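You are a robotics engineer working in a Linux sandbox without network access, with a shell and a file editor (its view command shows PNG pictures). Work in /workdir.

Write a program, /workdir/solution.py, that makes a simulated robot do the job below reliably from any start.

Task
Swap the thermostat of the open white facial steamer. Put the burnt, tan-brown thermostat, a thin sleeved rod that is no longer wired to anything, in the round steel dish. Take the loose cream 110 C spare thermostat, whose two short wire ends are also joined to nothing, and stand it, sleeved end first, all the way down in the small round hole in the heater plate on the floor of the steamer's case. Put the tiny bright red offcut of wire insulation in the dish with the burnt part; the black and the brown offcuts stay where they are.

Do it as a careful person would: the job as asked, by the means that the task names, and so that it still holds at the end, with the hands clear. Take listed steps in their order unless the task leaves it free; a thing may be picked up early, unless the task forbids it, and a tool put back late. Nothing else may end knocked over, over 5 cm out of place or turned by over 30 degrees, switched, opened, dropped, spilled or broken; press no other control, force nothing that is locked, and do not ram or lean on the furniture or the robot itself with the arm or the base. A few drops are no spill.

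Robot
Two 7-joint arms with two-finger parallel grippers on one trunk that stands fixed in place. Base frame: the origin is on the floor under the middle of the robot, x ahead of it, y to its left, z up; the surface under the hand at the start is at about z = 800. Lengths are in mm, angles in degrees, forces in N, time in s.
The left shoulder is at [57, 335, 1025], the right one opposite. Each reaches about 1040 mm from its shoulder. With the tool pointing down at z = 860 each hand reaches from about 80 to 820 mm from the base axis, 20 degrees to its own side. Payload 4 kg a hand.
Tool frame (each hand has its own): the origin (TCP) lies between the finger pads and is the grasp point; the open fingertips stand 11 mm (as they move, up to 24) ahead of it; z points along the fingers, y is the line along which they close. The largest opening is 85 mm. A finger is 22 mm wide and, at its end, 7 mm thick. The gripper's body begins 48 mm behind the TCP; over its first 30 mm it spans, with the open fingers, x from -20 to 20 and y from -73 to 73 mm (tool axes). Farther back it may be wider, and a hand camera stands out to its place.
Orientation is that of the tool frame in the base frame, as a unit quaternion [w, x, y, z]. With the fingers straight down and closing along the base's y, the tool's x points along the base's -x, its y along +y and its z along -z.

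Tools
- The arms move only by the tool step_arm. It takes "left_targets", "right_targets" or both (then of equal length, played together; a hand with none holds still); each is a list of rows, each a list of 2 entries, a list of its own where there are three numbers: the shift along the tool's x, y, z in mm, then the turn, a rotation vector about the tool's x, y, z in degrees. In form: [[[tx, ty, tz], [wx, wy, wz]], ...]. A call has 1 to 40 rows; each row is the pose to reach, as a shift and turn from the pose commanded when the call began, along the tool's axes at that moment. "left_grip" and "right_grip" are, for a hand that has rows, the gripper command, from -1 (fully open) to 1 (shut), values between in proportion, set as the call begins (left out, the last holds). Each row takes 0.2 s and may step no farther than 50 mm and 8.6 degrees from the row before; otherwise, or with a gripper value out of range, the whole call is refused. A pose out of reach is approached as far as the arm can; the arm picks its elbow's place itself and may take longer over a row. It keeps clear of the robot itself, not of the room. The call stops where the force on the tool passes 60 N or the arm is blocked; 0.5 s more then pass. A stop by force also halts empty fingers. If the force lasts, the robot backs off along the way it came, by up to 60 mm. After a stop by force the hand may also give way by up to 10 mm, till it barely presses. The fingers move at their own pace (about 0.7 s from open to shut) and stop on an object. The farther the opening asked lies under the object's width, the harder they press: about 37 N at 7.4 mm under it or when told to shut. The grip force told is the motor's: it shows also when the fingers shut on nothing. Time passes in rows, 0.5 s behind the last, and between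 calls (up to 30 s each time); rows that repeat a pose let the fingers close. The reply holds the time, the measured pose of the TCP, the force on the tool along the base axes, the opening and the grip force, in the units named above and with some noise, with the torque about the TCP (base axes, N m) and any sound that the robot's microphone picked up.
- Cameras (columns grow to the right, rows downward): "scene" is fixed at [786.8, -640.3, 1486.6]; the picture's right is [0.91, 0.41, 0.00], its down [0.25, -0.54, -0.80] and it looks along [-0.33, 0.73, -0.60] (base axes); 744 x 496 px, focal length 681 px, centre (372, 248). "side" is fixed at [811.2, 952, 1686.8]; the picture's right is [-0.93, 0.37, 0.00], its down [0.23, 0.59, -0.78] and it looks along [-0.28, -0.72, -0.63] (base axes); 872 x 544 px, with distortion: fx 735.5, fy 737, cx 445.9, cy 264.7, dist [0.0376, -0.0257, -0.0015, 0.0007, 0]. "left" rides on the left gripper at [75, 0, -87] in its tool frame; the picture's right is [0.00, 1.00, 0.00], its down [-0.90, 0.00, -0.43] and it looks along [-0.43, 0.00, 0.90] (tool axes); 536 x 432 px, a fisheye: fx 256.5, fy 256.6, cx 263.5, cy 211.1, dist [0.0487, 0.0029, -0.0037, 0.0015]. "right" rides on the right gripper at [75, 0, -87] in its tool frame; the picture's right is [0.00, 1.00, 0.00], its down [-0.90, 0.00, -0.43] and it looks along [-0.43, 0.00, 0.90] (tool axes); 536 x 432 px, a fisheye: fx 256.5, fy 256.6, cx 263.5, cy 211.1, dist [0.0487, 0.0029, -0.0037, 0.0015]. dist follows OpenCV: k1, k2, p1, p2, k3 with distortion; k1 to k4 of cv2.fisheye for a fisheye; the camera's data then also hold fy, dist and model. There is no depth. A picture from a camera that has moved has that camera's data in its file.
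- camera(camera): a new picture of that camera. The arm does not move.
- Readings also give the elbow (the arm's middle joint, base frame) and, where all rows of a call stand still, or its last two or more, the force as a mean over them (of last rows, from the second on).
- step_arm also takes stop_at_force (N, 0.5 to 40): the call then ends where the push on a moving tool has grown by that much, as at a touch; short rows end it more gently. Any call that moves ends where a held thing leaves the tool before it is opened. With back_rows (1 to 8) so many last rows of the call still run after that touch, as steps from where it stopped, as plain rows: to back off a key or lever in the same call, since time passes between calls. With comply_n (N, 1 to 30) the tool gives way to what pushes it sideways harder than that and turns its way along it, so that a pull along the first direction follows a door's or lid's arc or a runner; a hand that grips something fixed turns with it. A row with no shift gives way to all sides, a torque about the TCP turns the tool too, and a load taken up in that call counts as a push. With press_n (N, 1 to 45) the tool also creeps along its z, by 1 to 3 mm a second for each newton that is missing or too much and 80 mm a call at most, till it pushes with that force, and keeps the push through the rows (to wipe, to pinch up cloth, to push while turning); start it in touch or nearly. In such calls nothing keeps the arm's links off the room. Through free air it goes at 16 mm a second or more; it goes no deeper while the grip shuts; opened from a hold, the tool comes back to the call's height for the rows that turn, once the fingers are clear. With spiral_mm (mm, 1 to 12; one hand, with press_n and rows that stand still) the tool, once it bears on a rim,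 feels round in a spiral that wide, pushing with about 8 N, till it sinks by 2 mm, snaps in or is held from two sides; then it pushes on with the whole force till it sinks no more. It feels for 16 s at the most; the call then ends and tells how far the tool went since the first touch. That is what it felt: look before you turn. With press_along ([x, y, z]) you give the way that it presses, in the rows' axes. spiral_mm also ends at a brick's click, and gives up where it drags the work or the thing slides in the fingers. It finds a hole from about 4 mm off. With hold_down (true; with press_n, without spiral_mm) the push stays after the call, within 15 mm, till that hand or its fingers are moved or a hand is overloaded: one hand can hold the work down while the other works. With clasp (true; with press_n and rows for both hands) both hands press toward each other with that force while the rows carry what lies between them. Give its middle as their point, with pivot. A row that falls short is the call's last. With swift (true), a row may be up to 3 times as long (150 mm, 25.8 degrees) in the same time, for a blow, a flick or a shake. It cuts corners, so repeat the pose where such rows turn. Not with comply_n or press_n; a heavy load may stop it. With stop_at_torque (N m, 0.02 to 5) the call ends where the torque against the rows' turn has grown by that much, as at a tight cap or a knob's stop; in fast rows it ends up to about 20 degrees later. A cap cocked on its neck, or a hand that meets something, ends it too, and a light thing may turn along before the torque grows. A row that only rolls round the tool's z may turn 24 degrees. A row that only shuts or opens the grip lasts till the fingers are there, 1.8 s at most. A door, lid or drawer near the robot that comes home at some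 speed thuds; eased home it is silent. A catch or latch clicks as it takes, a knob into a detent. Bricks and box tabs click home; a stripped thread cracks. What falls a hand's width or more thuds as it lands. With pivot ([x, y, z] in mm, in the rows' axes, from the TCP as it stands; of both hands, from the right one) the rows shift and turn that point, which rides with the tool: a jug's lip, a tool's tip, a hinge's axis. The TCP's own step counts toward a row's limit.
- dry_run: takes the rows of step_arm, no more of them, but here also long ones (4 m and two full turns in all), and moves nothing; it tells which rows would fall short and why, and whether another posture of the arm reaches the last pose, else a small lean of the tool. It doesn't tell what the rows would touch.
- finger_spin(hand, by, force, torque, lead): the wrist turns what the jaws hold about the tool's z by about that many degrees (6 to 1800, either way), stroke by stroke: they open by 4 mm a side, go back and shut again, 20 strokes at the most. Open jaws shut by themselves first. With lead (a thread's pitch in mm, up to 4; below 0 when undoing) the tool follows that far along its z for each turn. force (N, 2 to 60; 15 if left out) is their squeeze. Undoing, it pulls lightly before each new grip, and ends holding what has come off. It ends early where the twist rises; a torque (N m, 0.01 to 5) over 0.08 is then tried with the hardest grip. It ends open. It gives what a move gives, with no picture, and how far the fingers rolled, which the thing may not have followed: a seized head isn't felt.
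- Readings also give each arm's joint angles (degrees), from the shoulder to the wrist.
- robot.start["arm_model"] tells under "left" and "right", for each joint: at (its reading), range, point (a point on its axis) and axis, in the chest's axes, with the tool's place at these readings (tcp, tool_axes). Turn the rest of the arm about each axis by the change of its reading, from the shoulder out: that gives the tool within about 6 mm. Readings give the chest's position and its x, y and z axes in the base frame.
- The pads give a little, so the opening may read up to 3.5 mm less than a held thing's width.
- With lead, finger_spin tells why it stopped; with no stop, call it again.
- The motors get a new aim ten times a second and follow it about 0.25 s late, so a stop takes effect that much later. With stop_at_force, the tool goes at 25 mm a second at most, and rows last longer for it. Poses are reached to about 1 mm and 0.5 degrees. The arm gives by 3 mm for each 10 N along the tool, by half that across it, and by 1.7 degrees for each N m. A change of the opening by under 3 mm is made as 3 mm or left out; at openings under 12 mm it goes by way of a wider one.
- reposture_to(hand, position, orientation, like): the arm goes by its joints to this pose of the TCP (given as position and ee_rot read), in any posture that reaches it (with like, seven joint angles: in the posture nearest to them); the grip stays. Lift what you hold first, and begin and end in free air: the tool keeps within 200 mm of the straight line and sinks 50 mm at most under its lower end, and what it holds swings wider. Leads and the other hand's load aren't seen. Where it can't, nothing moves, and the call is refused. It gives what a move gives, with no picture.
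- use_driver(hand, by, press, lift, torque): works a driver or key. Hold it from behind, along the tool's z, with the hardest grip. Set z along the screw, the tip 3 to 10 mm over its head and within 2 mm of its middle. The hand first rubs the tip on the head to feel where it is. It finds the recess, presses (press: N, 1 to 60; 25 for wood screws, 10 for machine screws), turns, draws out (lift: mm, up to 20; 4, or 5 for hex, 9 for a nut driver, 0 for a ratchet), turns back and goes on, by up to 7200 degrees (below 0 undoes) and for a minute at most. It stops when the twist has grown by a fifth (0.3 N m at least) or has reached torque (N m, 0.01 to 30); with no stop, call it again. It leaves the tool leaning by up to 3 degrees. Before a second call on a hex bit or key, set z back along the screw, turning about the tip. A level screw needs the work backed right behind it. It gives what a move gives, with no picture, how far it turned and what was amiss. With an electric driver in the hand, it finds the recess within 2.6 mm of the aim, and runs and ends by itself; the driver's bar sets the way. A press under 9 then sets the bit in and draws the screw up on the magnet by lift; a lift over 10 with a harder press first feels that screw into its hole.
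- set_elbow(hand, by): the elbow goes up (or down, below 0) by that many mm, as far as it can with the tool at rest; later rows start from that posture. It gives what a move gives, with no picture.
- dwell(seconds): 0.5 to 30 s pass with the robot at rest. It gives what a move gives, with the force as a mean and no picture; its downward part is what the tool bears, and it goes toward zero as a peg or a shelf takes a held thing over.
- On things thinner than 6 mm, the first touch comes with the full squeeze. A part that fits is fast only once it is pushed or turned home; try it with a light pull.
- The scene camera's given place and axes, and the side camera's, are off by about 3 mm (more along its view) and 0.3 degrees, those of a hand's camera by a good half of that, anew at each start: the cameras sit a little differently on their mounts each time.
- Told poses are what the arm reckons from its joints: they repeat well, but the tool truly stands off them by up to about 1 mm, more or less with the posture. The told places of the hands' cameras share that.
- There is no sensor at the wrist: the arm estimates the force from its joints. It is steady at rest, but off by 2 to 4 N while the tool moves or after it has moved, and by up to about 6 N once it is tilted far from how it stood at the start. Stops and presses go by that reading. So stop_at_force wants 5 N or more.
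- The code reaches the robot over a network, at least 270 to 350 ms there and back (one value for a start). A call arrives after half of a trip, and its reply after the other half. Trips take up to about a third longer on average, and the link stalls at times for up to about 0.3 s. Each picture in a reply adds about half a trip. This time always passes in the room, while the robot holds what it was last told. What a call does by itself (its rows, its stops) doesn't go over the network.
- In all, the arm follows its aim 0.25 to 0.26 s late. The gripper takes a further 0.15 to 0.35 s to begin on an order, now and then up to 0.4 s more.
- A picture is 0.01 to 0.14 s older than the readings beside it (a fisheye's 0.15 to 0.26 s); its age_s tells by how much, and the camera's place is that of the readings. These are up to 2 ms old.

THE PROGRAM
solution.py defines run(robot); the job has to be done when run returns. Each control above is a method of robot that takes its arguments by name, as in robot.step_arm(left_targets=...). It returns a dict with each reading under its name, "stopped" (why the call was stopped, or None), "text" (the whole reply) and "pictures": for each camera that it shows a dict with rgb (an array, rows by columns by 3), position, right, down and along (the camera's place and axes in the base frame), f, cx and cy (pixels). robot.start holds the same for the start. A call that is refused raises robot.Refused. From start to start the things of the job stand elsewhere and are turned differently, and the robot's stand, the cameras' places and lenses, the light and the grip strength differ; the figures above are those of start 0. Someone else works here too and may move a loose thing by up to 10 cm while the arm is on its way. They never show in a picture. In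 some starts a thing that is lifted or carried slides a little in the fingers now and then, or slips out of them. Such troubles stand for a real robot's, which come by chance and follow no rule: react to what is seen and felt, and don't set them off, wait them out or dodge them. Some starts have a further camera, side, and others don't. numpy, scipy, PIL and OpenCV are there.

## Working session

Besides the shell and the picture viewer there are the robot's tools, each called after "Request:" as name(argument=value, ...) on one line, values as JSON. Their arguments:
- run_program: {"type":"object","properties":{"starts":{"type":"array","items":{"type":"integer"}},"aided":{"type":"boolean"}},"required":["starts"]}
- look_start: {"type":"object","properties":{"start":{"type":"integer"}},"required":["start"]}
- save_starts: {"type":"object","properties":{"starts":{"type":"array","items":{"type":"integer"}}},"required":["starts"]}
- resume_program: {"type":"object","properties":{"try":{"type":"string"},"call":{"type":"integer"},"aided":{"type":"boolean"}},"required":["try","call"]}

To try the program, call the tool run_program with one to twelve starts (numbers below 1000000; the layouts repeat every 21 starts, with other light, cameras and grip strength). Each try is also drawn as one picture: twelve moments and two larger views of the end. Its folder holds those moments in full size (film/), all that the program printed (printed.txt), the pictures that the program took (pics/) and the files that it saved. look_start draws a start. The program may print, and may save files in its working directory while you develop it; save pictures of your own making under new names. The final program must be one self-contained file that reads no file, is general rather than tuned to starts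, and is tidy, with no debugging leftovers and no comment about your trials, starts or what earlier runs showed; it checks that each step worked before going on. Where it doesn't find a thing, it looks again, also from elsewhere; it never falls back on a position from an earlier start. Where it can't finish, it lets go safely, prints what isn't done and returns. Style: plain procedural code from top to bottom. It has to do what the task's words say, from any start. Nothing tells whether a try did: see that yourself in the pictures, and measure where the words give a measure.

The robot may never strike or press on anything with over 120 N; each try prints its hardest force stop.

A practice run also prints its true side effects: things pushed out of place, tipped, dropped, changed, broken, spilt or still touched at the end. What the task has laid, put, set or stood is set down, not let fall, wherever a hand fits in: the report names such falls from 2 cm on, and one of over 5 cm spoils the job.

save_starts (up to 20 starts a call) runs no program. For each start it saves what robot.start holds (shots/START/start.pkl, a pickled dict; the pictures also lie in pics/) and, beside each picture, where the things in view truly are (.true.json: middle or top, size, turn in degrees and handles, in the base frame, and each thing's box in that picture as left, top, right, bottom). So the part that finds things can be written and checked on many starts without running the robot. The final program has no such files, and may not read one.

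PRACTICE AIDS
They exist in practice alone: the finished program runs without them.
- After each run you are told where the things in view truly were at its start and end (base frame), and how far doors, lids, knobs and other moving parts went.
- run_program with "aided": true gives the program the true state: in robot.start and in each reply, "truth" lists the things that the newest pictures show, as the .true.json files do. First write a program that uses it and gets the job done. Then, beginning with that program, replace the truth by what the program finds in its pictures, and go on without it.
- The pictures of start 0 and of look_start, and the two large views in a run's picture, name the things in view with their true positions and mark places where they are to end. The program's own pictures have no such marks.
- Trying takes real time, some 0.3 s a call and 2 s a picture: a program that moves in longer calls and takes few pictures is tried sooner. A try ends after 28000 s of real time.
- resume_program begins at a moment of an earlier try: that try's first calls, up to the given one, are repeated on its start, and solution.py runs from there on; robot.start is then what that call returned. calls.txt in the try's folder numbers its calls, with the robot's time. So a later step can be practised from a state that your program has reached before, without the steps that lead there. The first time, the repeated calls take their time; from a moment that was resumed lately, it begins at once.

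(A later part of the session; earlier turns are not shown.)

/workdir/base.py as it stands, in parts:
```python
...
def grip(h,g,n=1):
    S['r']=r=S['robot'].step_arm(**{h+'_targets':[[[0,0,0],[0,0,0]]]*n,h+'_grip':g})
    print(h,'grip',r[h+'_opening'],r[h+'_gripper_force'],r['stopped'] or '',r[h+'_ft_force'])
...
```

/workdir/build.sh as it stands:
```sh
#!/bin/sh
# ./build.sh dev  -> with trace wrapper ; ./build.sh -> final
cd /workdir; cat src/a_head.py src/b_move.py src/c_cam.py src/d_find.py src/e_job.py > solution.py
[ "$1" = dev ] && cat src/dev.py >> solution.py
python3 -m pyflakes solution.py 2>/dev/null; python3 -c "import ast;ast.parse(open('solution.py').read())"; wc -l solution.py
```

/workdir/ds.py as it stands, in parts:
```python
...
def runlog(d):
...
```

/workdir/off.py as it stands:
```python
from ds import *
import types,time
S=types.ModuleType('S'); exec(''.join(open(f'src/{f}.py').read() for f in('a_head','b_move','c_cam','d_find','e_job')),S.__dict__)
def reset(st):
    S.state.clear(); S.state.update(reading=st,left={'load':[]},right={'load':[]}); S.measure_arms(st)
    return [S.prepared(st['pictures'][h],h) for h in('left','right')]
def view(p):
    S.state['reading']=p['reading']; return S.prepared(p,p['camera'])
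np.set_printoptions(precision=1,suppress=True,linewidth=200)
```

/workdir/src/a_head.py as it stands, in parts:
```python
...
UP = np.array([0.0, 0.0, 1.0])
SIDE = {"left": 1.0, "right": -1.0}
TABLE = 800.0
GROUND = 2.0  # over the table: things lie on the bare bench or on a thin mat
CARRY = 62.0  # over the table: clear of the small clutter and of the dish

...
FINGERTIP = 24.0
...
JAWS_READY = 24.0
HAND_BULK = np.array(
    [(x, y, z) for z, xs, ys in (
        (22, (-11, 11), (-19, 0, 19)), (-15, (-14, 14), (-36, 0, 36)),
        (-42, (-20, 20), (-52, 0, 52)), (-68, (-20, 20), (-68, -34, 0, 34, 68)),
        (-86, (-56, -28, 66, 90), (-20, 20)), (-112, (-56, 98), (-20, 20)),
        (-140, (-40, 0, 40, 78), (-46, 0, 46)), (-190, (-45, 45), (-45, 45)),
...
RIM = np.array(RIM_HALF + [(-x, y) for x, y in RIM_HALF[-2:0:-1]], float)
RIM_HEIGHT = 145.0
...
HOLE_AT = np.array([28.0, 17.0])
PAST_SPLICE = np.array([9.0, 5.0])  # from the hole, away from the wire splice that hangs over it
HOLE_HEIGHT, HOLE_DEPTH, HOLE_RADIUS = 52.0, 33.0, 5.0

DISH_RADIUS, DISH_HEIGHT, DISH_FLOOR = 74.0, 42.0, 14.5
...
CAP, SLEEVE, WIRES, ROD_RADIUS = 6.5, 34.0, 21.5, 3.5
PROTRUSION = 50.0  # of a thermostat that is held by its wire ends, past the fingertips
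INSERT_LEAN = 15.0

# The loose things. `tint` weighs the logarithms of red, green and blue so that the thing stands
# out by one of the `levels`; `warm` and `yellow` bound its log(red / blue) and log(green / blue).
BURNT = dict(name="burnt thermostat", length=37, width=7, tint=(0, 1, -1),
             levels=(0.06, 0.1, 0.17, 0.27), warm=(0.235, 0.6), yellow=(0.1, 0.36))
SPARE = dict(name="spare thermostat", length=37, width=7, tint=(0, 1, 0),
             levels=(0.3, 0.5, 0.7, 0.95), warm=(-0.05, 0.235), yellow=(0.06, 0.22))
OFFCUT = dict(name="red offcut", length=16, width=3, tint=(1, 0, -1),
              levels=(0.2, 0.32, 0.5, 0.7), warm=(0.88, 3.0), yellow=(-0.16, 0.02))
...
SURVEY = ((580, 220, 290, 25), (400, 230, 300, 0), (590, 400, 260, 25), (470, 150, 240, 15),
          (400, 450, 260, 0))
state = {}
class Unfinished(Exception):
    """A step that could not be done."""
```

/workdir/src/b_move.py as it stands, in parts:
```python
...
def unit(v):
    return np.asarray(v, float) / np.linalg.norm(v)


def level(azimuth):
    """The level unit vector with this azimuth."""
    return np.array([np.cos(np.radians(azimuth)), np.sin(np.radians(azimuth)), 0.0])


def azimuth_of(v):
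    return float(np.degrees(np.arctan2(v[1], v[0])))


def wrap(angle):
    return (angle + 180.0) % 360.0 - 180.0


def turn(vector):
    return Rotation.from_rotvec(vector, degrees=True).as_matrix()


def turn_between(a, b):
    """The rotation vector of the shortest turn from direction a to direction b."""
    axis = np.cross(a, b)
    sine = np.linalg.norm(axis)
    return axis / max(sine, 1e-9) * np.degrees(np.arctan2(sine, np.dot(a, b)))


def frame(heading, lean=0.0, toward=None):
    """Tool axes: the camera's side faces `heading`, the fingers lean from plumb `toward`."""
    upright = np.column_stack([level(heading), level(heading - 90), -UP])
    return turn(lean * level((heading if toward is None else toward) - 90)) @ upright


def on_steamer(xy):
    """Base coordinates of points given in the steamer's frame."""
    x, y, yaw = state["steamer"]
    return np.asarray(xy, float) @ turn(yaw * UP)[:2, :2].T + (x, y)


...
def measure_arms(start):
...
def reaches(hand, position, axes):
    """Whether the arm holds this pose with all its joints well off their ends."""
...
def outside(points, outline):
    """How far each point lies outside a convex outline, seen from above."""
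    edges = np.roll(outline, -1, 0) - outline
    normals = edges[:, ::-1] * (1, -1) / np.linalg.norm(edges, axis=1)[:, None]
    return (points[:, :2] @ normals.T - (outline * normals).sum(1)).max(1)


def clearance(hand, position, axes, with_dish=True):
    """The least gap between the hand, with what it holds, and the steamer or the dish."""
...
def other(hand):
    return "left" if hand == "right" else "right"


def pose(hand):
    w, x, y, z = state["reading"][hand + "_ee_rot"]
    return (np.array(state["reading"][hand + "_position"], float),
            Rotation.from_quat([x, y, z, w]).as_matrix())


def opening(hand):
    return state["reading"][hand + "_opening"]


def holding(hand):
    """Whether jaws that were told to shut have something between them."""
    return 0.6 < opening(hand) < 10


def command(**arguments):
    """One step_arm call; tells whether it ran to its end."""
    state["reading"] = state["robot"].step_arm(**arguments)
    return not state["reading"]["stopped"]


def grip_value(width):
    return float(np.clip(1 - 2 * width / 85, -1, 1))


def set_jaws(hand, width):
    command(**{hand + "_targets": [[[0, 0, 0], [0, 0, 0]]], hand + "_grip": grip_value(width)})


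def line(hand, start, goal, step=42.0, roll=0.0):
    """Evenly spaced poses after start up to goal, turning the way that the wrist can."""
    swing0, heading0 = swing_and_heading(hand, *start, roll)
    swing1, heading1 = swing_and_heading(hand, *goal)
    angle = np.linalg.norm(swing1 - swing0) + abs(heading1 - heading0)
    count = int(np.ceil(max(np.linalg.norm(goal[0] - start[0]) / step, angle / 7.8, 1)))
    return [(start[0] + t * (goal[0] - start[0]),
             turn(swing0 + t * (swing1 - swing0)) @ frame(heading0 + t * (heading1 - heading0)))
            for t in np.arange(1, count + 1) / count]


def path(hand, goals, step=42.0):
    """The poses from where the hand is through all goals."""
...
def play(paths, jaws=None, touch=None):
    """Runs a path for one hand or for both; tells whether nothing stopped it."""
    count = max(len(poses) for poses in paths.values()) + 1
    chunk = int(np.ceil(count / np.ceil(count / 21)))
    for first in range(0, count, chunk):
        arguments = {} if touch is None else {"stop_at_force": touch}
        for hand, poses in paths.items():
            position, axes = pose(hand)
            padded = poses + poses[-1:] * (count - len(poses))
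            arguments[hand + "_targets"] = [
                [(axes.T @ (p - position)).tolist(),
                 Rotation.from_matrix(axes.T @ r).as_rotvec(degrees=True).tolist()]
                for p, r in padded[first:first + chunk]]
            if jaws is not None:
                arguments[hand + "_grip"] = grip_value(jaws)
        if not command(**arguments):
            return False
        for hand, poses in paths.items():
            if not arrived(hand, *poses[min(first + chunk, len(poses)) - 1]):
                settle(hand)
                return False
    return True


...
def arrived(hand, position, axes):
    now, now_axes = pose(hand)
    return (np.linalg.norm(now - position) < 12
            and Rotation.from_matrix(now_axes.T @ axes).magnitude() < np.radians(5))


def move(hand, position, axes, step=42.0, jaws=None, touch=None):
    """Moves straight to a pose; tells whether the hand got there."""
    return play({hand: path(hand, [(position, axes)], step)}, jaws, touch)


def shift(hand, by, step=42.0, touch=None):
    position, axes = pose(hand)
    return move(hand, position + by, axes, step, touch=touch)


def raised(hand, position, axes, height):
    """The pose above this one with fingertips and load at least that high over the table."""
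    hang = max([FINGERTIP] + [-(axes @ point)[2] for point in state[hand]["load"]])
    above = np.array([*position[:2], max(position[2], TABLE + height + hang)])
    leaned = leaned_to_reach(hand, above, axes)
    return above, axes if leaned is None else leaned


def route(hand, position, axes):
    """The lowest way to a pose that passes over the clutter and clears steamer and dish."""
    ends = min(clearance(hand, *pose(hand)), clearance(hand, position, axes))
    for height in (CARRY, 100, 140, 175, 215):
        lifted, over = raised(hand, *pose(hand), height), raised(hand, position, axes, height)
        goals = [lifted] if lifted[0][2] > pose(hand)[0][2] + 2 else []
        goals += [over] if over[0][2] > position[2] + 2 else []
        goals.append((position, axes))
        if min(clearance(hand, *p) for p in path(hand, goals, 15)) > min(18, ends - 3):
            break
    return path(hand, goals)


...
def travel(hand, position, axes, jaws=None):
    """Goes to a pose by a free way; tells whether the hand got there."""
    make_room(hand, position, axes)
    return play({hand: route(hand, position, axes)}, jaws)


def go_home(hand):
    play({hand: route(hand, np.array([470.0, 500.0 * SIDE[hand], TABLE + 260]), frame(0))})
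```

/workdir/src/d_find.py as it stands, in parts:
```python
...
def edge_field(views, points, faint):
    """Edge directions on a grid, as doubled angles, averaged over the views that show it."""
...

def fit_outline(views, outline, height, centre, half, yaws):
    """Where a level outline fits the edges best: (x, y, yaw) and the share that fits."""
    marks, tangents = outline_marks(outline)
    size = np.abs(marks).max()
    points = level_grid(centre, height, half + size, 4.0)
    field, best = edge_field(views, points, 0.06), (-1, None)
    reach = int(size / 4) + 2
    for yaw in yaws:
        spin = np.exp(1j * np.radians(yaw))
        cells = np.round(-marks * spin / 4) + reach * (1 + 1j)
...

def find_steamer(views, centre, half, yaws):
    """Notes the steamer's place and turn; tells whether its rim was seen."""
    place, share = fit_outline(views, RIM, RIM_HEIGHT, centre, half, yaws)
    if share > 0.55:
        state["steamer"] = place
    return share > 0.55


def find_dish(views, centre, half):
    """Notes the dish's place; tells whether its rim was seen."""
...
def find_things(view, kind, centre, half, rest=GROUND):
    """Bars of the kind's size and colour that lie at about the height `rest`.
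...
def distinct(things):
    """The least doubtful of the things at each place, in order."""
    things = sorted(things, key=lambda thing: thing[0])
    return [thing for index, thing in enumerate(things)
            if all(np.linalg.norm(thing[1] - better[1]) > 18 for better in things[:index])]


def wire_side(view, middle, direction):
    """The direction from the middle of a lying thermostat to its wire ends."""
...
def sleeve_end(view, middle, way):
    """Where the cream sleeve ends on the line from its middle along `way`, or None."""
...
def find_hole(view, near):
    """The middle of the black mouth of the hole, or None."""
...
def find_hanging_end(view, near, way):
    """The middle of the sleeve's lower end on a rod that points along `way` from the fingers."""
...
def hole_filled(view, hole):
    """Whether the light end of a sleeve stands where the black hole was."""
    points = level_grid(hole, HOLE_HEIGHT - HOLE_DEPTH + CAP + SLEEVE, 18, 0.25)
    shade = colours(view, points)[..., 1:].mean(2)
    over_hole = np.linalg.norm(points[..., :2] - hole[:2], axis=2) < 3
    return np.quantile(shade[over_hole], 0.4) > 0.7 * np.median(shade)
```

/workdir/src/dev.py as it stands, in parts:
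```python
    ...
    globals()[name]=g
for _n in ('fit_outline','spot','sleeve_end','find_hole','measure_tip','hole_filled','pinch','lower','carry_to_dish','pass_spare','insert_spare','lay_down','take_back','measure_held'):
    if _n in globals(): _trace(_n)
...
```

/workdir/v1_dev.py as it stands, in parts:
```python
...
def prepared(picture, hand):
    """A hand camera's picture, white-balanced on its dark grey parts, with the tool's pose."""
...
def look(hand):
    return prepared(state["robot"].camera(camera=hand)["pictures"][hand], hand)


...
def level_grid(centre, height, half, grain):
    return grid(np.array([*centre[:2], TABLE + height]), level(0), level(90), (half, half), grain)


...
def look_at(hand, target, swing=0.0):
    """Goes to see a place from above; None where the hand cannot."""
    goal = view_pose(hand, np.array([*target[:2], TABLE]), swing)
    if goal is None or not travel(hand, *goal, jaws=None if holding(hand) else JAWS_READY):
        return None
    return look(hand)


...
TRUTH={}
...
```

```bash
cd /workdir
./build.sh dev; grep -n -B5 -A1 "passed its limit" runs/013_start9/trace.txt | cut -c1-170; echo; for s in 6 9; do echo "== $s"; grep "left the tool" runs/013_start$s/trace.txt | cut -c1-130; done; grep -c "TRUTH in" runs/013_start9/trace.txt; grep "TRUTH in" runs/013_start9/trace.txt | awk '{print $6,$7,$8,$10}' | tr '\n' ';'; echo;  grep "TRUTH in" runs/013_start6/trace.txt | awk '{print $6,$7,$8,$10}' | tr '\n' ';'
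```

```text
1087 solution.py
353-[277] t=505.9 move<lower R[449.6, -87.0, 838.1] o=24.0 Fz=0.0 
354-[278] t=508.8 move<lower R[448.9, -87.0, 824.4] o=24.0 Fz=0.1 ['TOUCH']
355-    > lower right = True
356-[279] t=510.2  R[449.2, -86.5, 824.2] o=24.8 Fz=17.0 
357-[280] t=512.4  R[451.2, -86.4, 824.5] o=2.8 Fz=17.0 
358:[281] t=513.5 move<shift R[450.5, -85.5, 827.1] o=0.0 Fz=4.4 ['stops so far: 1, the hardest at 60 N', 'stopped in row 2 (right hand): the force on the tool passed its
359-[282] t=514.7 move R[449.7, -145.4, 849.2] o=0.0 Fz=1.0 ['stops so far: 1, the hardest at 60 N', 'stopped in row 3 (right hand): the held thing left the tool; the com

== 6
[14] t=29.9 move<shift R[500.5, -49.2, 844.9] o=0.0 Fz=0.1 ['stopped in row 2 (right hand): the held thing left the tool; the comm
[27] t=57.3 move<shift R[501.1, -43.6, 845.5] o=0.0 Fz=0.6 ['stopped in row 2 (right hand): the held thing left the tool; the comm
[41] t=93.1 move<shift R[499.6, -42.9, 841.9] o=0.0 Fz=0.9 ['stopped in row 2 (right hand): the held thing left the tool; the comm
[360] t=615.5 move<shift R[449.1, -89.7, 846.0] o=2.1 Fz=-0.5 ['stopped in row 2 (right hand): the held thing left the tool; the c
[371] t=636.8 move<shift R[448.7, -90.4, 841.9] o=0.0 Fz=1.3 ['stopped in row 2 (right hand): the held thing left the tool; the co
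[381] t=652.0  R[451.0, -90.0, 824.1] o=5.9 Fz=2.0 ['stopped in row 1 (right hand): the held thing left the tool; the commanded po
[448] t=759.0  R[451.1, -89.8, 824.1] o=3.1 Fz=1.0 ['stopped in row 1 (right hand): the held thing left the tool; the commanded po
== 9
[14] t=30.0 move<shift R[501.4, -49.8, 845.5] o=0.0 Fz=0.7 ['stopped in row 2 (right hand): the held thing left the tool; the comm
[42] t=93.5 move<shift R[452.3, -86.7, 840.4] o=0.0 Fz=0.2 ['stopped in row 2 (right hand): the held thing left the tool; the comm
[54] t=113.1 move R[450.6, -145.8, 852.1] o=0.0 Fz=-0.8 ['stopped in row 3 (right hand): the held thing left the tool; the command
[82] t=166.8 move<shift R[449.5, -87.3, 840.8] o=2.0 Fz=-1.5 ['stopped in row 2 (right hand): the held thing left the tool; the co
[122] t=238.5 move R[449.7, -146.6, 850.9] o=0.0 Fz=-1.7 ['stopped in row 3 (right hand): the held thing left the tool; the comman
[178] t=339.3 move R[450.3, -86.0, 840.8] o=0.0 Fz=0.6 ['stopped in row 3 (right hand): the held thing left the tool; the commande
[188] t=354.5  R[458.3, -54.7, 824.4] o=3.2 Fz=-0.3 ['stopped in row 1 (right hand): the held thing left the tool; the commanded p
[217] t=404.9 move<shift R[449.1, -87.8, 840.9] o=0.0 Fz=-0.9 ['stopped in row 2 (right hand): the held thing left the tool; the c
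[256] t=469.9 move<shift R[449.6, -87.2, 845.2] o=0.0 Fz=-0.5 ['stopped in row 2 (right hand): the held thing left the tool; the c
[282] t=514.7 move R[449.7, -145.4, 849.2] o=0.0 Fz=1.0 ['stops so far: 1, the hardest at 60 N', 'stopped in row 3 (right hand): t
[292] t=534.5 move<shift R[449.9, -87.8, 841.2] o=6.8 Fz=-0.2 ['stops so far: 1, the hardest at 60 N', 'stopped in row 2 (right ha
[303] t=556.2 move<shift R[449.3, -88.5, 846.2] o=1.2 Fz=-0.6 ['stops so far: 1, the hardest at 60 N', 'stopped in row 2 (right ha
[328] t=599.6 move<shift R[450.0, -87.0, 847.1] o=0.0 Fz=-0.2 ['stops so far: 1, the hardest at 60 N', 'stopped in row 2 (right ha
[437] t=798.6 move<shift R[448.2, -87.6, 841.2] o=0.0 Fz=-0.5 ['stops so far: 1, the hardest at 60 N', 'stopped in row 2 (right ha
[447] t=814.4  R[448.2, -90.7, 824.4] o=3.2 Fz=1.0 ['stops so far: 1, the hardest at 60 N', 'stopped in row 1 (right hand): the he
27
[2.3, -0.2, 22.4] 90;[0.6, -0.4, 22.6] 90;[0.3, 3.7, 38.7] 90;[-0.0, 0.2, 22.7] 90;[0.7, -0.0, 23.1] 90;[-0.7, 0.2, 22.6] 90;[-0.2, 0.3, 23.3] 90;[-0.2, 0.4, 22.9] 90;[-0.1, -0.2, 22.7] 90;[-0.4, 0.4, 22.1] 90;[-1.3, 0.0, 38.7] 90;[-0.4, 0.5, 22.4] 90;[0.0, -0.1, 22.8] 90;[0.3, 0.2, 22.7] 90;[0.0, 1.4, 39.1] 90;[0.5, 5.0, 38.3] 90;[0.5, 0.5, 22.9] 90;[-0.2, 0.3, 23.2] 90;[-0.6, 0.7, 22.5] 90;[-0.4, -0.1, 22.6] 90;[0.2, -0.3, 23.0] 90;[-0.1, 0.1, 23.0] 90;[-0.3, 0.3, 22.7] 90;[-0.2, -0.0, 22.6] 91;[1.0, -0.8, 21.6] 90;[0.4, 0.3, 22.1] 90;[-0.5, -0.2, 23.2] 90;
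[-1.7, 0.4, 23.2] 82;[-0.3, 0.4, 22.8] 90;[0.4, 0.6, 22.5] 90;[-0.4, 0.0, 22.0] 90;[-0.1, 0.9, 22.6] 90;[-1.5, 0.1, 22.4] 90;[-1.2, 0.8, 22.8] 90;[-0.1, 0.0, 22.6] 90;[0.3, -0.2, 22.0] 90;[-0.4, 0.5, 22.5] 90;[-1.2, -0.0, 22.0] 90;[-1.5, 0.5, 22.2] 90;[-0.8, 0.3, 21.9] 90;[-0.4, 0.2, 22.0] 90;[-0.5, 0.2, 22.9] 90;[-1.1, 0.8, 22.3] 89;[-0.8, -0.1, 22.4] 90;[-1.1, -0.1, 22.8] 90;[-1.5, 0.5, 22.2] 90;[-0.3, 0.1, 21.8] 90;[-0.9, 0.0, 22.4] 90;[-0.1, 0.2, 22.4] 90;[-1.2, 1.2, 39.1] 90;[-2.1, 1.4, 38.8] 90;[-0.2, 0.4, 22.2] 90;[-0.7, 0.7, 22.2] 90;[-0.5, 0.3, 22.4] 90;[0.2, 0.5, 22.0] 90;[-0.7, 0.7, 22.2] 90;[-1.1, -0.2, 21.8] 90;[0.4, 0.4, 21.7] 90;[0.3, 1.0, 22.5] 90;
```

```bash
cd /workdir && python3 - <<'EOF'
h=open('src/a_head.py').read()
h=h.replace('CARRY = 62.0','CARRY = 59.0')
h=h.replace('''# The loose things. `tint` weighs the logarithms of red, green and blue so that the thing stands
# out by one of the `levels`; `warm` and `yellow` bound its log(red / blue) and log(green / blue).''','''# The loose things. `tint` weighs the logarithms of red, green and blue so that the thing stands
# out by one of the `levels`; `warm` and `yellow` bound its log(red / blue) and log(green / blue).
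# `jaws` is the opening in which the fingers come down round it.''')
h=h.replace('length=37, width=7, tint=(0, 1, -1)','length=37, width=7, jaws=JAWS_READY, tint=(0, 1, -1)').replace('length=37, width=7, tint=(0, 1, 0)','length=37, width=7, jaws=JAWS_READY, tint=(0, 1, 0)').replace('length=16, width=3, tint','length=16, width=3, jaws=13, tint')
open('src/a_head.py','w').write(h)

b=open('src/b_move.py').read()
a=b.index('def holding(hand)'); c=b.index('def line(')
b=b[:a]+'''def holding(hand):
    """Whether something keeps the jaws from closing as far as they were asked to."""
    return state[hand]["asked"] + 0.7 < opening(hand) < 10


def command(**arguments):
    """One step_arm call; tells whether it ran to its end."""
    state["reading"] = state["robot"].step_arm(**arguments)
    return not state["reading"]["stopped"]


def ask_jaws(hand, width):
    """The step_arm argument that drives the jaws to an opening."""
    state[hand]["asked"] = width
    return {hand + "_grip": 1 - 2 * width / 85}


def still(hand, rows=1):
    return {hand + "_targets": [[[0, 0, 0], [0, 0, 0]]] * rows}


def set_jaws(hand, width):
    command(**still(hand), **ask_jaws(hand, width))


'''+b[c:]
b=b.replace('''                arguments[hand + "_grip"] = grip_value(jaws)''','''                arguments.update(ask_jaws(hand, jaws))''')
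b=b.replace("min(18, ends - 3)","min(16, ends - 3)")
open('src/b_move.py','w').write(b)
EOF
cat > src/e_job.py <<'EOF'

# ---------------------------------------------------------------- searching

def survey(index):
    """Pictures of the bench from both hands, from one of several pairs of high poses."""
    x, y, z, lean = SURVEY[index]
    play({hand: route(hand, np.array([x, y * side, TABLE + z]), frame(0, lean))
          for hand, side in SIDE.items()}, jaws=85)
    return [look(hand) for hand in SIDE]


def find_fixtures(views):
    """Adds to the views till they show the steamer and the dish."""
    for index in range(len(SURVEY)):
        views = views + survey(index)
        if "steamer" not in state:
            find_steamer(views[-2:], (600, 0), 450)
        if "steamer" in state and any(find_dish(some, (550, 0), 560) for some in (views, views[-2:])):
            state["views"] = views
            return
    raise Unfinished("the steamer or the dish is not to be seen")


def in_dish(point):
    return np.linalg.norm(point[:2] - state["dish"]) < DISH_RADIUS - 6


def rest_at(point):
    return DISH_FLOOR if in_dish(point) else GROUND


def note_place(kind, point):
    """Keeps the place round which a thing is to be looked for first."""
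    state["places"][kind["name"]] = np.array([*point[:2], TABLE])


def spot(view, kind, near, half):
    """The thing's middle and direction in a close picture, or None; a spare's is to its wires."""
    things = find_things(view, kind, near, half, rest_at(near))
    if not things or things[0][0] > 0.25:
        return None
    _, middle, direction = things[0]
    note_place(kind, middle)
    return middle, wire_side(view, middle, direction) if kind is SPARE else direction


def inspect(kind, place, swing=0.0):
    """Looks closely round a place with the handier hand; the thing if it is there."""
    for hand in sorted(SIDE, key=lambda h: np.linalg.norm(place - state[h]["shoulder"])
                       + 0.6 * np.linalg.norm(place - pose(h)[0])):
        view = look_at(hand, place, swing)
        if view is not None:
            find_dish([view], state["dish"], 120)
            return spot(view, kind, place, 145)
    return None


def find(kind):
    """Where a thing lies now: first where it was last known, then all over the bench."""
    tried = []
    for index in range(len(SURVEY) + 1):
        if kind["name"] in state["places"] and index < 3:
            thing = inspect(kind, state["places"][kind["name"]], (0, 70, -70)[index])
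            if thing:
                return thing
        views = survey(index - 1) if index else state["views"]
        likely = distinct([thing for view in views
                           for thing in find_things(view, kind, view["position"], 450)])
        for doubt, place, _ in likely[:2]:
            if doubt < 0.1 + 0.15 * index and all(np.linalg.norm(place - p) > 30 for p in tried):
                tried.append(place)
                state["places"].setdefault(kind["name"], place)
                thing = inspect(kind, place)
                if thing:
                    return thing
    raise Unfinished(f"the {kind['name']} is not to be seen")


# ---------------------------------------------------------------- picking up and setting down

def standing(point, axes):
    """The TCP that stands the fingertips on a point."""
    return point - (FINGERTIP - 3) * axes[:, 2] + (3 + 11 * abs(axes[2, 0])) * UP


def can_stand(hand, point, axes, room):
    """Whether the hand reaches down to a point in these axes, with that much room round it."""
    position = standing(point, axes)
    return (all(reaches(hand, position + rise * UP, axes) for rise in (-8, 25))
            and clearance(hand, position, axes, with_dish=not in_dish(point)) > room)


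def reach_down(hand, point, headings):
    """The most upright axes, with one of the headings, in which the fingertips reach a point."""
    bearing = azimuth_of(point - state[hand]["shoulder"])
    for lean in sorted(range(-32, 33, 4), key=abs):
        for heading in sorted(headings, key=lambda h: abs(wrap(h - bearing))):
            if can_stand(hand, point, frame(heading, lean), 4):
                return frame(heading, lean)
    return None


def lower(hand, point, axes):
    """Feels down till the fingertips touch; tells whether that was at the point's height."""
    position = standing(point, axes)
    if move(hand, position + 12 * UP, axes, step=5, touch=8):
        if not move(hand, position - 9 * UP, axes, step=2, touch=6):
            return abs(pose(hand)[0][2] - position[2]) < 7
    return False


def lift(hand):
    return move(hand, *raised(hand, *pose(hand), CARRY))


def nip_offcut(hand):
    """Closes gently while the fingertips press on the ground, so that they do not ride over it."""
    for _ in range(2):
        command(**still(hand, 3), press_n=8)
        command(**still(hand, 3), **ask_jaws(hand, OFFCUT["width"] - 1.2), press_n=8)
        if opening(hand) > OFFCUT["width"] - 0.1:
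            break
        set_jaws(hand, OFFCUT["jaws"])
    shift(hand, 8 * UP, step=2)


def pinch(hand, kind, point, axes):
    """Closes the fingers on a thing that lies at the point and lifts it; tells whether it came."""
    if lower(hand, point, axes):
        if kind is OFFCUT:
            nip_offcut(hand)
        else:
            set_jaws(hand, 0)
        if not holding(hand):
            set_jaws(hand, JAWS_READY)
    lift(hand)
    return holding(hand)


def grip_point(kind, middle, direction):
    """Where the fingertips stand: a spare is held near its cap, which leaves the wire ends free."""
    point = np.array([*middle[:2], TABLE + rest_at(middle)])
    return point - 9 * direction if kind is SPARE else point


def choose_grasp(kind, middle, direction, hands):
    """A hand, its axes and whether that grip serves the next step; None if no hand reaches."""
    point, heading = grip_point(kind, middle, direction), azimuth_of(direction)
    either_way = [heading, heading + 180]
    if kind is SPARE:
        useful = [(hand, [heading]) for hand in hands if hand != state["fitter"]]
    else:
        useful = [(hand, either_way) for hand in hands if dish_pose(hand, 0)]
    for serves, options in ((True, useful), (False, [(hand, either_way) for hand in hands])):
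        grasps = [(hand, reach_down(hand, point, headings), serves) for hand, headings in options]
        grasps = [grasp for grasp in grasps if grasp[1] is not None]
        if grasps:
            return min(grasps, key=lambda grasp: 5000 * abs(grasp[1][2, 0])
                       + np.linalg.norm(point - state[grasp[0]]["shoulder"]))
    return None


def take(kind):
    """Picks a thing up and tells with which hand; None if it belongs in the dish and lies there."""
    for _ in range(10):
        thing = find(kind)
        if kind is not SPARE and in_dish(thing[0]):
            return None
        grasp = choose_grasp(kind, *thing, SIDE)
        if grasp is None:
            raise Unfinished(f"the {kind['name']} lies out of reach")
        hand, axes, _ = grasp
        behind = grip_point(kind, *thing) - 8 * level(azimuth_of(axes[:, 0]))
        if not travel(hand, *raised(hand, standing(behind, axes), axes, CARRY), jaws=kind["jaws"]):
            continue
        again = spot(look(hand), kind, thing[0], 60)
        grasp = again and choose_grasp(kind, *again, [hand])
        if (not grasp or np.linalg.norm(again[0] - thing[0]) > 20
                or grasp[1][:, 0] @ axes[:, 0] < 0.9):
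            continue
        _, axes, serves = grasp
        state[hand].update(kind=kind, along=axes.T @ again[1], depth=FINGERTIP - ROD_RADIUS,
                           lean=np.degrees(np.arcsin(axes[2, 0])))
        if pinch(hand, kind, grip_point(kind, *again), axes):
            if serves:
                return hand
            lay_down(hand)
    raise Unfinished(f"the {kind['name']} could not be picked up")


def still_held(hand):
    """Whether the hand has its thing; that is looked for under the hand if it has not."""
    note_place(state[hand]["kind"], pose(hand)[0])
    return holding(hand)


def set_down(hand, point, axes):
    """Lowers the held thing onto the point and lets go; tells whether it was set down there."""
    rests = lower(hand, point, axes) and still_held(hand)
    if rests:
        set_jaws(hand, JAWS_READY)
    lift(hand)
    return rests


def headings_near(hand):
    now = azimuth_of(pose(hand)[1][:, 0])
    return [now + turned for turned in sorted(range(-165, 181, 15), key=abs)]


def bare_places():
    """Places on the bench between the arms, the barest and most central first."""
    points = level_grid((470, 0), GROUND, 260, 4.0)
    clutter = cv2.dilate(np.abs(edge_field(state["views"], points, 0.15)), np.ones((23, 23)))
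    cost = clutter + np.linalg.norm(points[..., :2] - (450, 0), axis=2) / 1000
    cost += np.linalg.norm(points[..., :2] - state["dish"], axis=2) < DISH_RADIUS + 70
    some = np.s_[35:100:8, 15:120:8]
    return points[some].reshape(-1, 3)[cost[some].ravel().argsort()]


def lay_down(hand):
    """Lays the held thing on a bare place, turned so that it can be taken in a useful grip."""
    for point in bare_places()[:12]:
        for heading in headings_near(hand):
            axes = frame(heading, state[hand]["lean"])
            grasp = can_stand(hand, point, axes, 25) and choose_grasp(
                state[hand]["kind"], point, axes @ state[hand]["along"], SIDE)
            if grasp and grasp[2] and abs(grasp[1][2, 0]) < 0.01:
                travel(hand, *raised(hand, standing(point, axes), axes, CARRY))
                if not still_held(hand) or set_down(hand, point, axes):
                    return
                break
    raise Unfinished(f"there is no place to lay the {state[hand]['kind']['name']} down")


# ---------------------------------------------------------------- the dish

def dish_pose(hand, lean):
    """A point on the dish's floor, clear of what lies there, and axes that reach it."""
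    middle = np.array([*state["dish"], TABLE + DISH_FLOOR])
    for heading in headings_near(hand):
        point, axes = middle + 20 * state.get("free side", level(heading + 90)), frame(heading, lean)
        if can_stand(hand, point, axes, 15):
            return point, axes
    return None


def carry_to_dish(hand):
    """Sets the held thing down in the dish; tells whether it is then seen there."""
    for swing in (0, 60, -60, 0, 0):
        goal = dish_pose(hand, state[hand]["lean"])
        if goal is None:
            break
        point, axes = goal
        behind = point - 25 * level(azimuth_of(axes[:, 0]))
        travel(hand, *raised(hand, standing(behind, axes), axes, CARRY))
        if not still_held(hand):
            return False
        expected = state["dish"]
        if not find_dish([look(hand)], expected, 110):
            view = look_at(hand, expected, swing)
            if view is not None:
                find_dish([view], expected, 200)
        elif np.linalg.norm(state["dish"] - expected) < 8:
            if set_down(hand, point + (*(state["dish"] - expected), 0), axes):
                thing = spot(look(hand), state[hand]["kind"], point, 70)
                return thing is not None and in_dish(thing[0])
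    if still_held(hand):
        lay_down(hand)
        find_fixtures([])
    return False


def put_in_dish(kind):
    for _ in range(6):
        hand = take(kind)
        if hand is None or carry_to_dish(hand):
            state["free side"] = level(azimuth_of(state["dish"] - state["places"][kind["name"]][:2]))
            return
    raise Unfinished(f"the {kind['name']} did not get into the dish")


# ---------------------------------------------------------------- the spare

def by_hole(offset=(0, 0), rise=0.0):
    """A point that lies off the hole's mouth by an offset in the steamer's frame."""
    return np.array([*on_steamer(HOLE_AT + offset), TABLE + HOLE_HEIGHT + rise])


def choose_fitter():
    """Notes the hand and the heading with which the fingers get down to the hole."""
    for turned in sorted(range(-170, 181, 15), key=lambda angle: abs(angle - 10)):
        heading = state["steamer"][2] + turned
        axes = frame(heading, INSERT_LEAN)
        deepest = by_hole(rise=PROTRUSION - HOLE_DEPTH) - FINGERTIP * axes[:, 2]
        bulk = deepest + HAND_BULK @ axes.T
        room = np.maximum(-outside(bulk, on_steamer(RIM)), bulk[:, 2] - TABLE - RIM_HEIGHT).min()
        for hand in sorted(SIDE, key=lambda h: np.linalg.norm(deepest - state[h]["shoulder"])):
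            if room > 8 and all(reaches(hand, deepest + rise * UP, axes) for rise in (0, 85)):
                state.update(fitter=hand, fit_heading=heading)
                return
    raise Unfinished("no hand reaches the hole")


def meeting_poses(giver):
    """Poses of both hands, in a V over the bench, and the way that the spare's cap then points."""
    side = SIDE[giver]
    down, fingers = unit([0, side, -1]), unit([0, -side, -1])
    give_axes = (np.column_stack([-down, np.cross(down, fingers), fingers])
                 @ turn(turn_between(state[giver]["along"], [1, 0, 0])))
    take_axes = turn(turn_between(-UP, down)) @ frame(0, INSERT_LEAN)
    for tip in [np.array([x, y * side, TABLE + z]) for z in (100, 150, 220)
                for x in (440, 400, 480, 360) for y in (-60, 0, -120, 60)]:
        give_at = tip - 13 * down - state[giver]["depth"] * give_axes[:, 2]
        take_at = tip - PROTRUSION * down - FINGERTIP * take_axes[:, 2]
        if all(reaches(hand, position, axes) and clearance(hand, position, axes) > 30
               for hand, position, axes in (
                   (giver, give_at, give_axes), (giver, give_at - 130 * fingers, give_axes),
                   (other(giver), take_at, take_axes),
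                   (other(giver), take_at - 120 * down, take_axes))):
            return (give_at, give_axes), (take_at, take_axes), down
    raise Unfinished("there is no room to pass the spare from hand to hand")


def pass_spare(giver, taker):
    """Gives the spare to the fitting hand; tells whether that holds it by the wire ends."""
    give, (take_at, take_axes), down = meeting_poses(giver)
    if arrived(giver, *give) or travel(giver, *give):
        play({taker: route(taker, take_at - 120 * down, take_axes)}, jaws=JAWS_READY)
        move(taker, take_at - 40 * down, take_axes)
    if still_held(giver) and arrived(taker, take_at - 40 * down, take_axes):
        view = look(giver)
        way = view["tool"] @ state[giver]["along"]
        gripped = view["tcp"] + state[giver]["depth"] * view["tool"][:, 2]
        end = sleeve_end(view, gripped + 10 * way, way)
        if end is not None:
            fingertips = end + (PROTRUSION - CAP - SLEEVE) * way
            if move(taker, fingertips - FINGERTIP * take_axes[:, 2], take_axes, step=5, touch=8):
                set_jaws(taker, 0)
    if holding(taker) and opening(taker) < 2 * ROD_RADIUS - 1.5:
        state[taker]["kind"] = SPARE
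        set_jaws(giver, JAWS_READY)
        shift(giver, 15 * down - 30 * give[1][:, 2])
        shift(giver, 25 * down - 100 * give[1][:, 2])
        go_home(giver)
        return still_held(taker)
    back_away(taker, down)
    if still_held(giver):
        lay_down(giver)
    return False


def back_away(hand, down):
    """Opens the fitting hand and takes it away along the spare."""
    set_jaws(hand, JAWS_READY)
    shift(hand, -90 * down)
    go_home(hand)


def take_back(giver, taker):
    """Closes the first hand on the sleeve again, which also sets a turned spare straight."""
    state[giver].update(along=np.array([1.0, 0, 0]), depth=12.0, lean=0.0)
    (give_at, give_axes), take_pose, down = meeting_poses(giver)
    if travel(taker, *take_pose) and holding(taker):
        play({giver: route(giver, give_at - 130 * give_axes[:, 2], give_axes)}, jaws=85)
        move(giver, give_at - 40 * give_axes[:, 2], give_axes)
        if move(giver, give_at, give_axes, step=5, touch=8):
            set_jaws(giver, 0)
    if not holding(giver):
        set_jaws(giver, 60)
        go_home(giver)
    if holding(giver) or not still_held(taker):
        back_away(taker, down)


def over_case(hand, tip):
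    """The pose that holds the tip, given in the tool's frame, over the hole and above the rim."""
    for lean in np.arange(INSERT_LEAN, 50, 3):
        axes = frame(state["fit_heading"], lean)
        position = by_hole(PAST_SPLICE, RIM_HEIGHT + 22 - HOLE_HEIGHT) - axes @ tip
        if reaches(hand, position, axes):
            return position, axes
    raise Unfinished("no hand reaches over the steamer")


def measure_tip(view, tip, way):
    """The tip in the tool's frame as this picture shows it, or None."""
    tool = view["tool"]
    end = find_hanging_end(view, view["tcp"] + tool @ (tip - CAP * way), tool @ way)
    return None if end is None else tool.T @ (end - view["tcp"]) + CAP * way


def sight_hole(hand, axes, tip):
    """The hole, and the tip in the tool's frame, once two pictures agree on the tip; else None.

    Both come from the same camera in the same attitude, so the error of its mount drops out.
    """
    last = None
    for offset in SIGHTING:
        move(hand, by_hole(offset, 48) - axes @ tip, axes, step=10, touch=10)
        if not holding(hand):
            break
        view = look(hand)
        hole, seen = find_hole(view, by_hole()), measure_tip(view, tip, axes.T @ -UP)
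        if all(each is not None for each in (hole, seen, last)) and np.linalg.norm(seen - last) < 1.2:
            return hole, (seen + last) / 2
        last = seen
    return None


def feel_into_hole(hand, mouth, axes):
    """Takes the tip past the splice and down the hole till it touches; tells how deep it got."""
    aside = by_hole(PAST_SPLICE) - by_hole()
    way = [(mouth + offset, axes) for offset in (aside + 42 * UP, aside + 12 * UP, 6 * UP)]
    if play({hand: path(hand, way, 5)}, touch=8) and move(hand, mouth + 5 * UP, axes):
        move(hand, mouth - (HOLE_DEPTH + 5) * UP, axes, step=1.5, touch=6)
    return mouth[2] - pose(hand)[0][2]


def insert_spare(hand):
    """Stands the spare in the hole; tells whether it is then seen there."""
    axes = frame(state["fit_heading"], INSERT_LEAN)
    straight = FINGERTIP * UP + PROTRUSION * (axes.T @ -UP)
    state[hand]["load"] = [straight]
    there = travel(hand, *over_case(hand, straight))
    state[hand]["load"] = []
    if not (still_held(hand) and there):
        return False
    hole, tip, seated = by_hole(), straight, False
    for nudge in [np.zeros(3)] * 2 + [1.8 * level(angle) for angle in range(0, 360, 90)]:
        sighted = sight_hole(hand, axes, tip)
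        if sighted is None or np.linalg.norm(sighted[1] - straight) > 9:
            break
        hole, tip = sighted
        mouth = hole + nudge - axes @ tip
        depth = feel_into_hole(hand, mouth, axes)
        if depth > HOLE_DEPTH - 8:
            set_jaws(hand, 12)
        shift(hand, (depth + 45) * UP, step=8)
        if not holding(hand):
            break
    if not holding(hand):
        for offset in SIGHTING[:2]:
            move(hand, by_hole(offset, 48) - axes @ tip, axes, step=10, touch=10)
            seated = seated or hole_filled(look(hand), hole)
    move(hand, *over_case(hand, straight))
    return seated


def fit_spare():
    taker = state["fitter"]
    giver = other(taker)
    for _ in range(5):
        if not holding(giver) and not holding(taker):
            take(SPARE)
        if (holding(taker) or pass_spare(giver, taker)) and insert_spare(taker):
            return
        if holding(taker):
            take_back(giver, taker)
    raise Unfinished("the spare did not get into the hole")


# ---------------------------------------------------------------- the job

def let_go():
    """Sets down whatever a hand still holds."""
    try:
        if holding(state["fitter"]) and state[state["fitter"]]["kind"] is SPARE:
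            take_back(other(state["fitter"]), state["fitter"])
        for hand in SIDE:
            if holding(hand):
                lay_down(hand)
    except Unfinished as trouble:
        print(f"Letting go where the hand is, because {trouble}.")
    for hand in SIDE:
        if holding(hand):
            shift(hand, (TABLE - pose(hand)[0][2]) * UP, step=3, touch=6)
            set_jaws(hand, JAWS_READY)
            lift(hand)


def run(robot):
    state.clear()
    state.update(robot=robot, reading=robot.start, places={},
                 **{hand: {"load": [], "asked": 85} for hand in SIDE})
    measure_arms(robot.start)
    to_do = ["put the burnt thermostat in the dish", "stand the spare in the hole",
             "put the red offcut in the dish", "see that the burnt thermostat is still in the dish"]
    try:
        find_fixtures([prepared(robot.start["pictures"][hand], hand) for hand in SIDE])
        choose_fitter()
        put_in_dish(BURNT)
        to_do.pop(0)
        fit_spare()
        to_do.pop(0)
        put_in_dish(OFFCUT)
        to_do.pop(0)
        put_in_dish(BURNT)
        print("The burnt thermostat and the red offcut lie in the dish; the spare stands in the hole.")
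    except (Unfinished, robot.Refused) as trouble:
        print(f"Stopped: {trouble}. Not done: {'; '.join(to_do)}.")
        if any(holding(hand) for hand in SIDE):
            let_go()
    for hand in SIDE:
        go_home(hand)
EOF
python3 - <<'EOF'
import re
h=open('/workdir/src/a_head.py').read()
h=h.replace('HOLE_HEIGHT, HOLE_DEPTH','SIGHTING = ((-1, 9), (3, 14), (-4, 12), (8, 13))  # from the hole; the splice is not behind the rod\nHOLE_HEIGHT, HOLE_DEPTH',1)
open('/workdir/src/a_head.py','w').write(h)
s=open('/workdir/src/d_find.py').read()
s=s.replace("def find_steamer(views, centre, half, yaws):","def find_steamer(views, centre, half):").replace("centre, half, yaws)\n    if share > 0.55","centre, half, range(0, 360, 4))\n    if share > 0.55")
open('/workdir/src/d_find.py','w').write(s)
d=open('/workdir/src/dev.py').read()
d=d.replace("'take_back','measure_held'","'take_back','feel_into_hole','let_go'")
open('/workdir/src/dev.py','w').write(d)
o=open('/workdir/off.py').read()
o=o.replace("left={'load':[]},right={'load':[]}","places={},left={'load':[],'asked':85},right={'load':[],'asked':85}")
open('/workdir/off.py','w').write(o)
EOF
./build.sh dev; python3 -c "
from off import *
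for d in ('012_start4','012_start7','012_start8','011_start1'):
  st,L=runlog('runs/'+d); V0=reset(st); V=[view(p) for p in L[:2]]
  S.find_steamer(V,(600,0),450); S.find_dish(V0+V,(550,0),560); S.state['views']=V0+V
  print(S.state['steamer'],S.state['dish'],S.bare_places()[:5,:2].tolist())
"
```

```text
1172 solution.py
[697.8 -53.9   0.5] [329.2 389.5] [[446.0, 24.0], [414.0, -8.0], [478.0, 24.0], [382.0, 24.0], [510.0, 24.0]]
[697.2 -53.    0.1] [420.4  92.1] [[414.0, -136.0], [382.0, -136.0], [350.0, -136.0], [414.0, -104.0], [350.0, -104.0]]
[ 644.9 -103.    -0. ] [334.5 136.7] [[446.0, -8.0], [446.0, -40.0], [446.0, 24.0], [414.0, -8.0], [414.0, -40.0]]
[695.2 -59.    0.2] [358.3  27.4] [[510.0, 24.0], [414.0, -136.0], [382.0, -136.0], [350.0, -136.0], [414.0, 184.0]]
```

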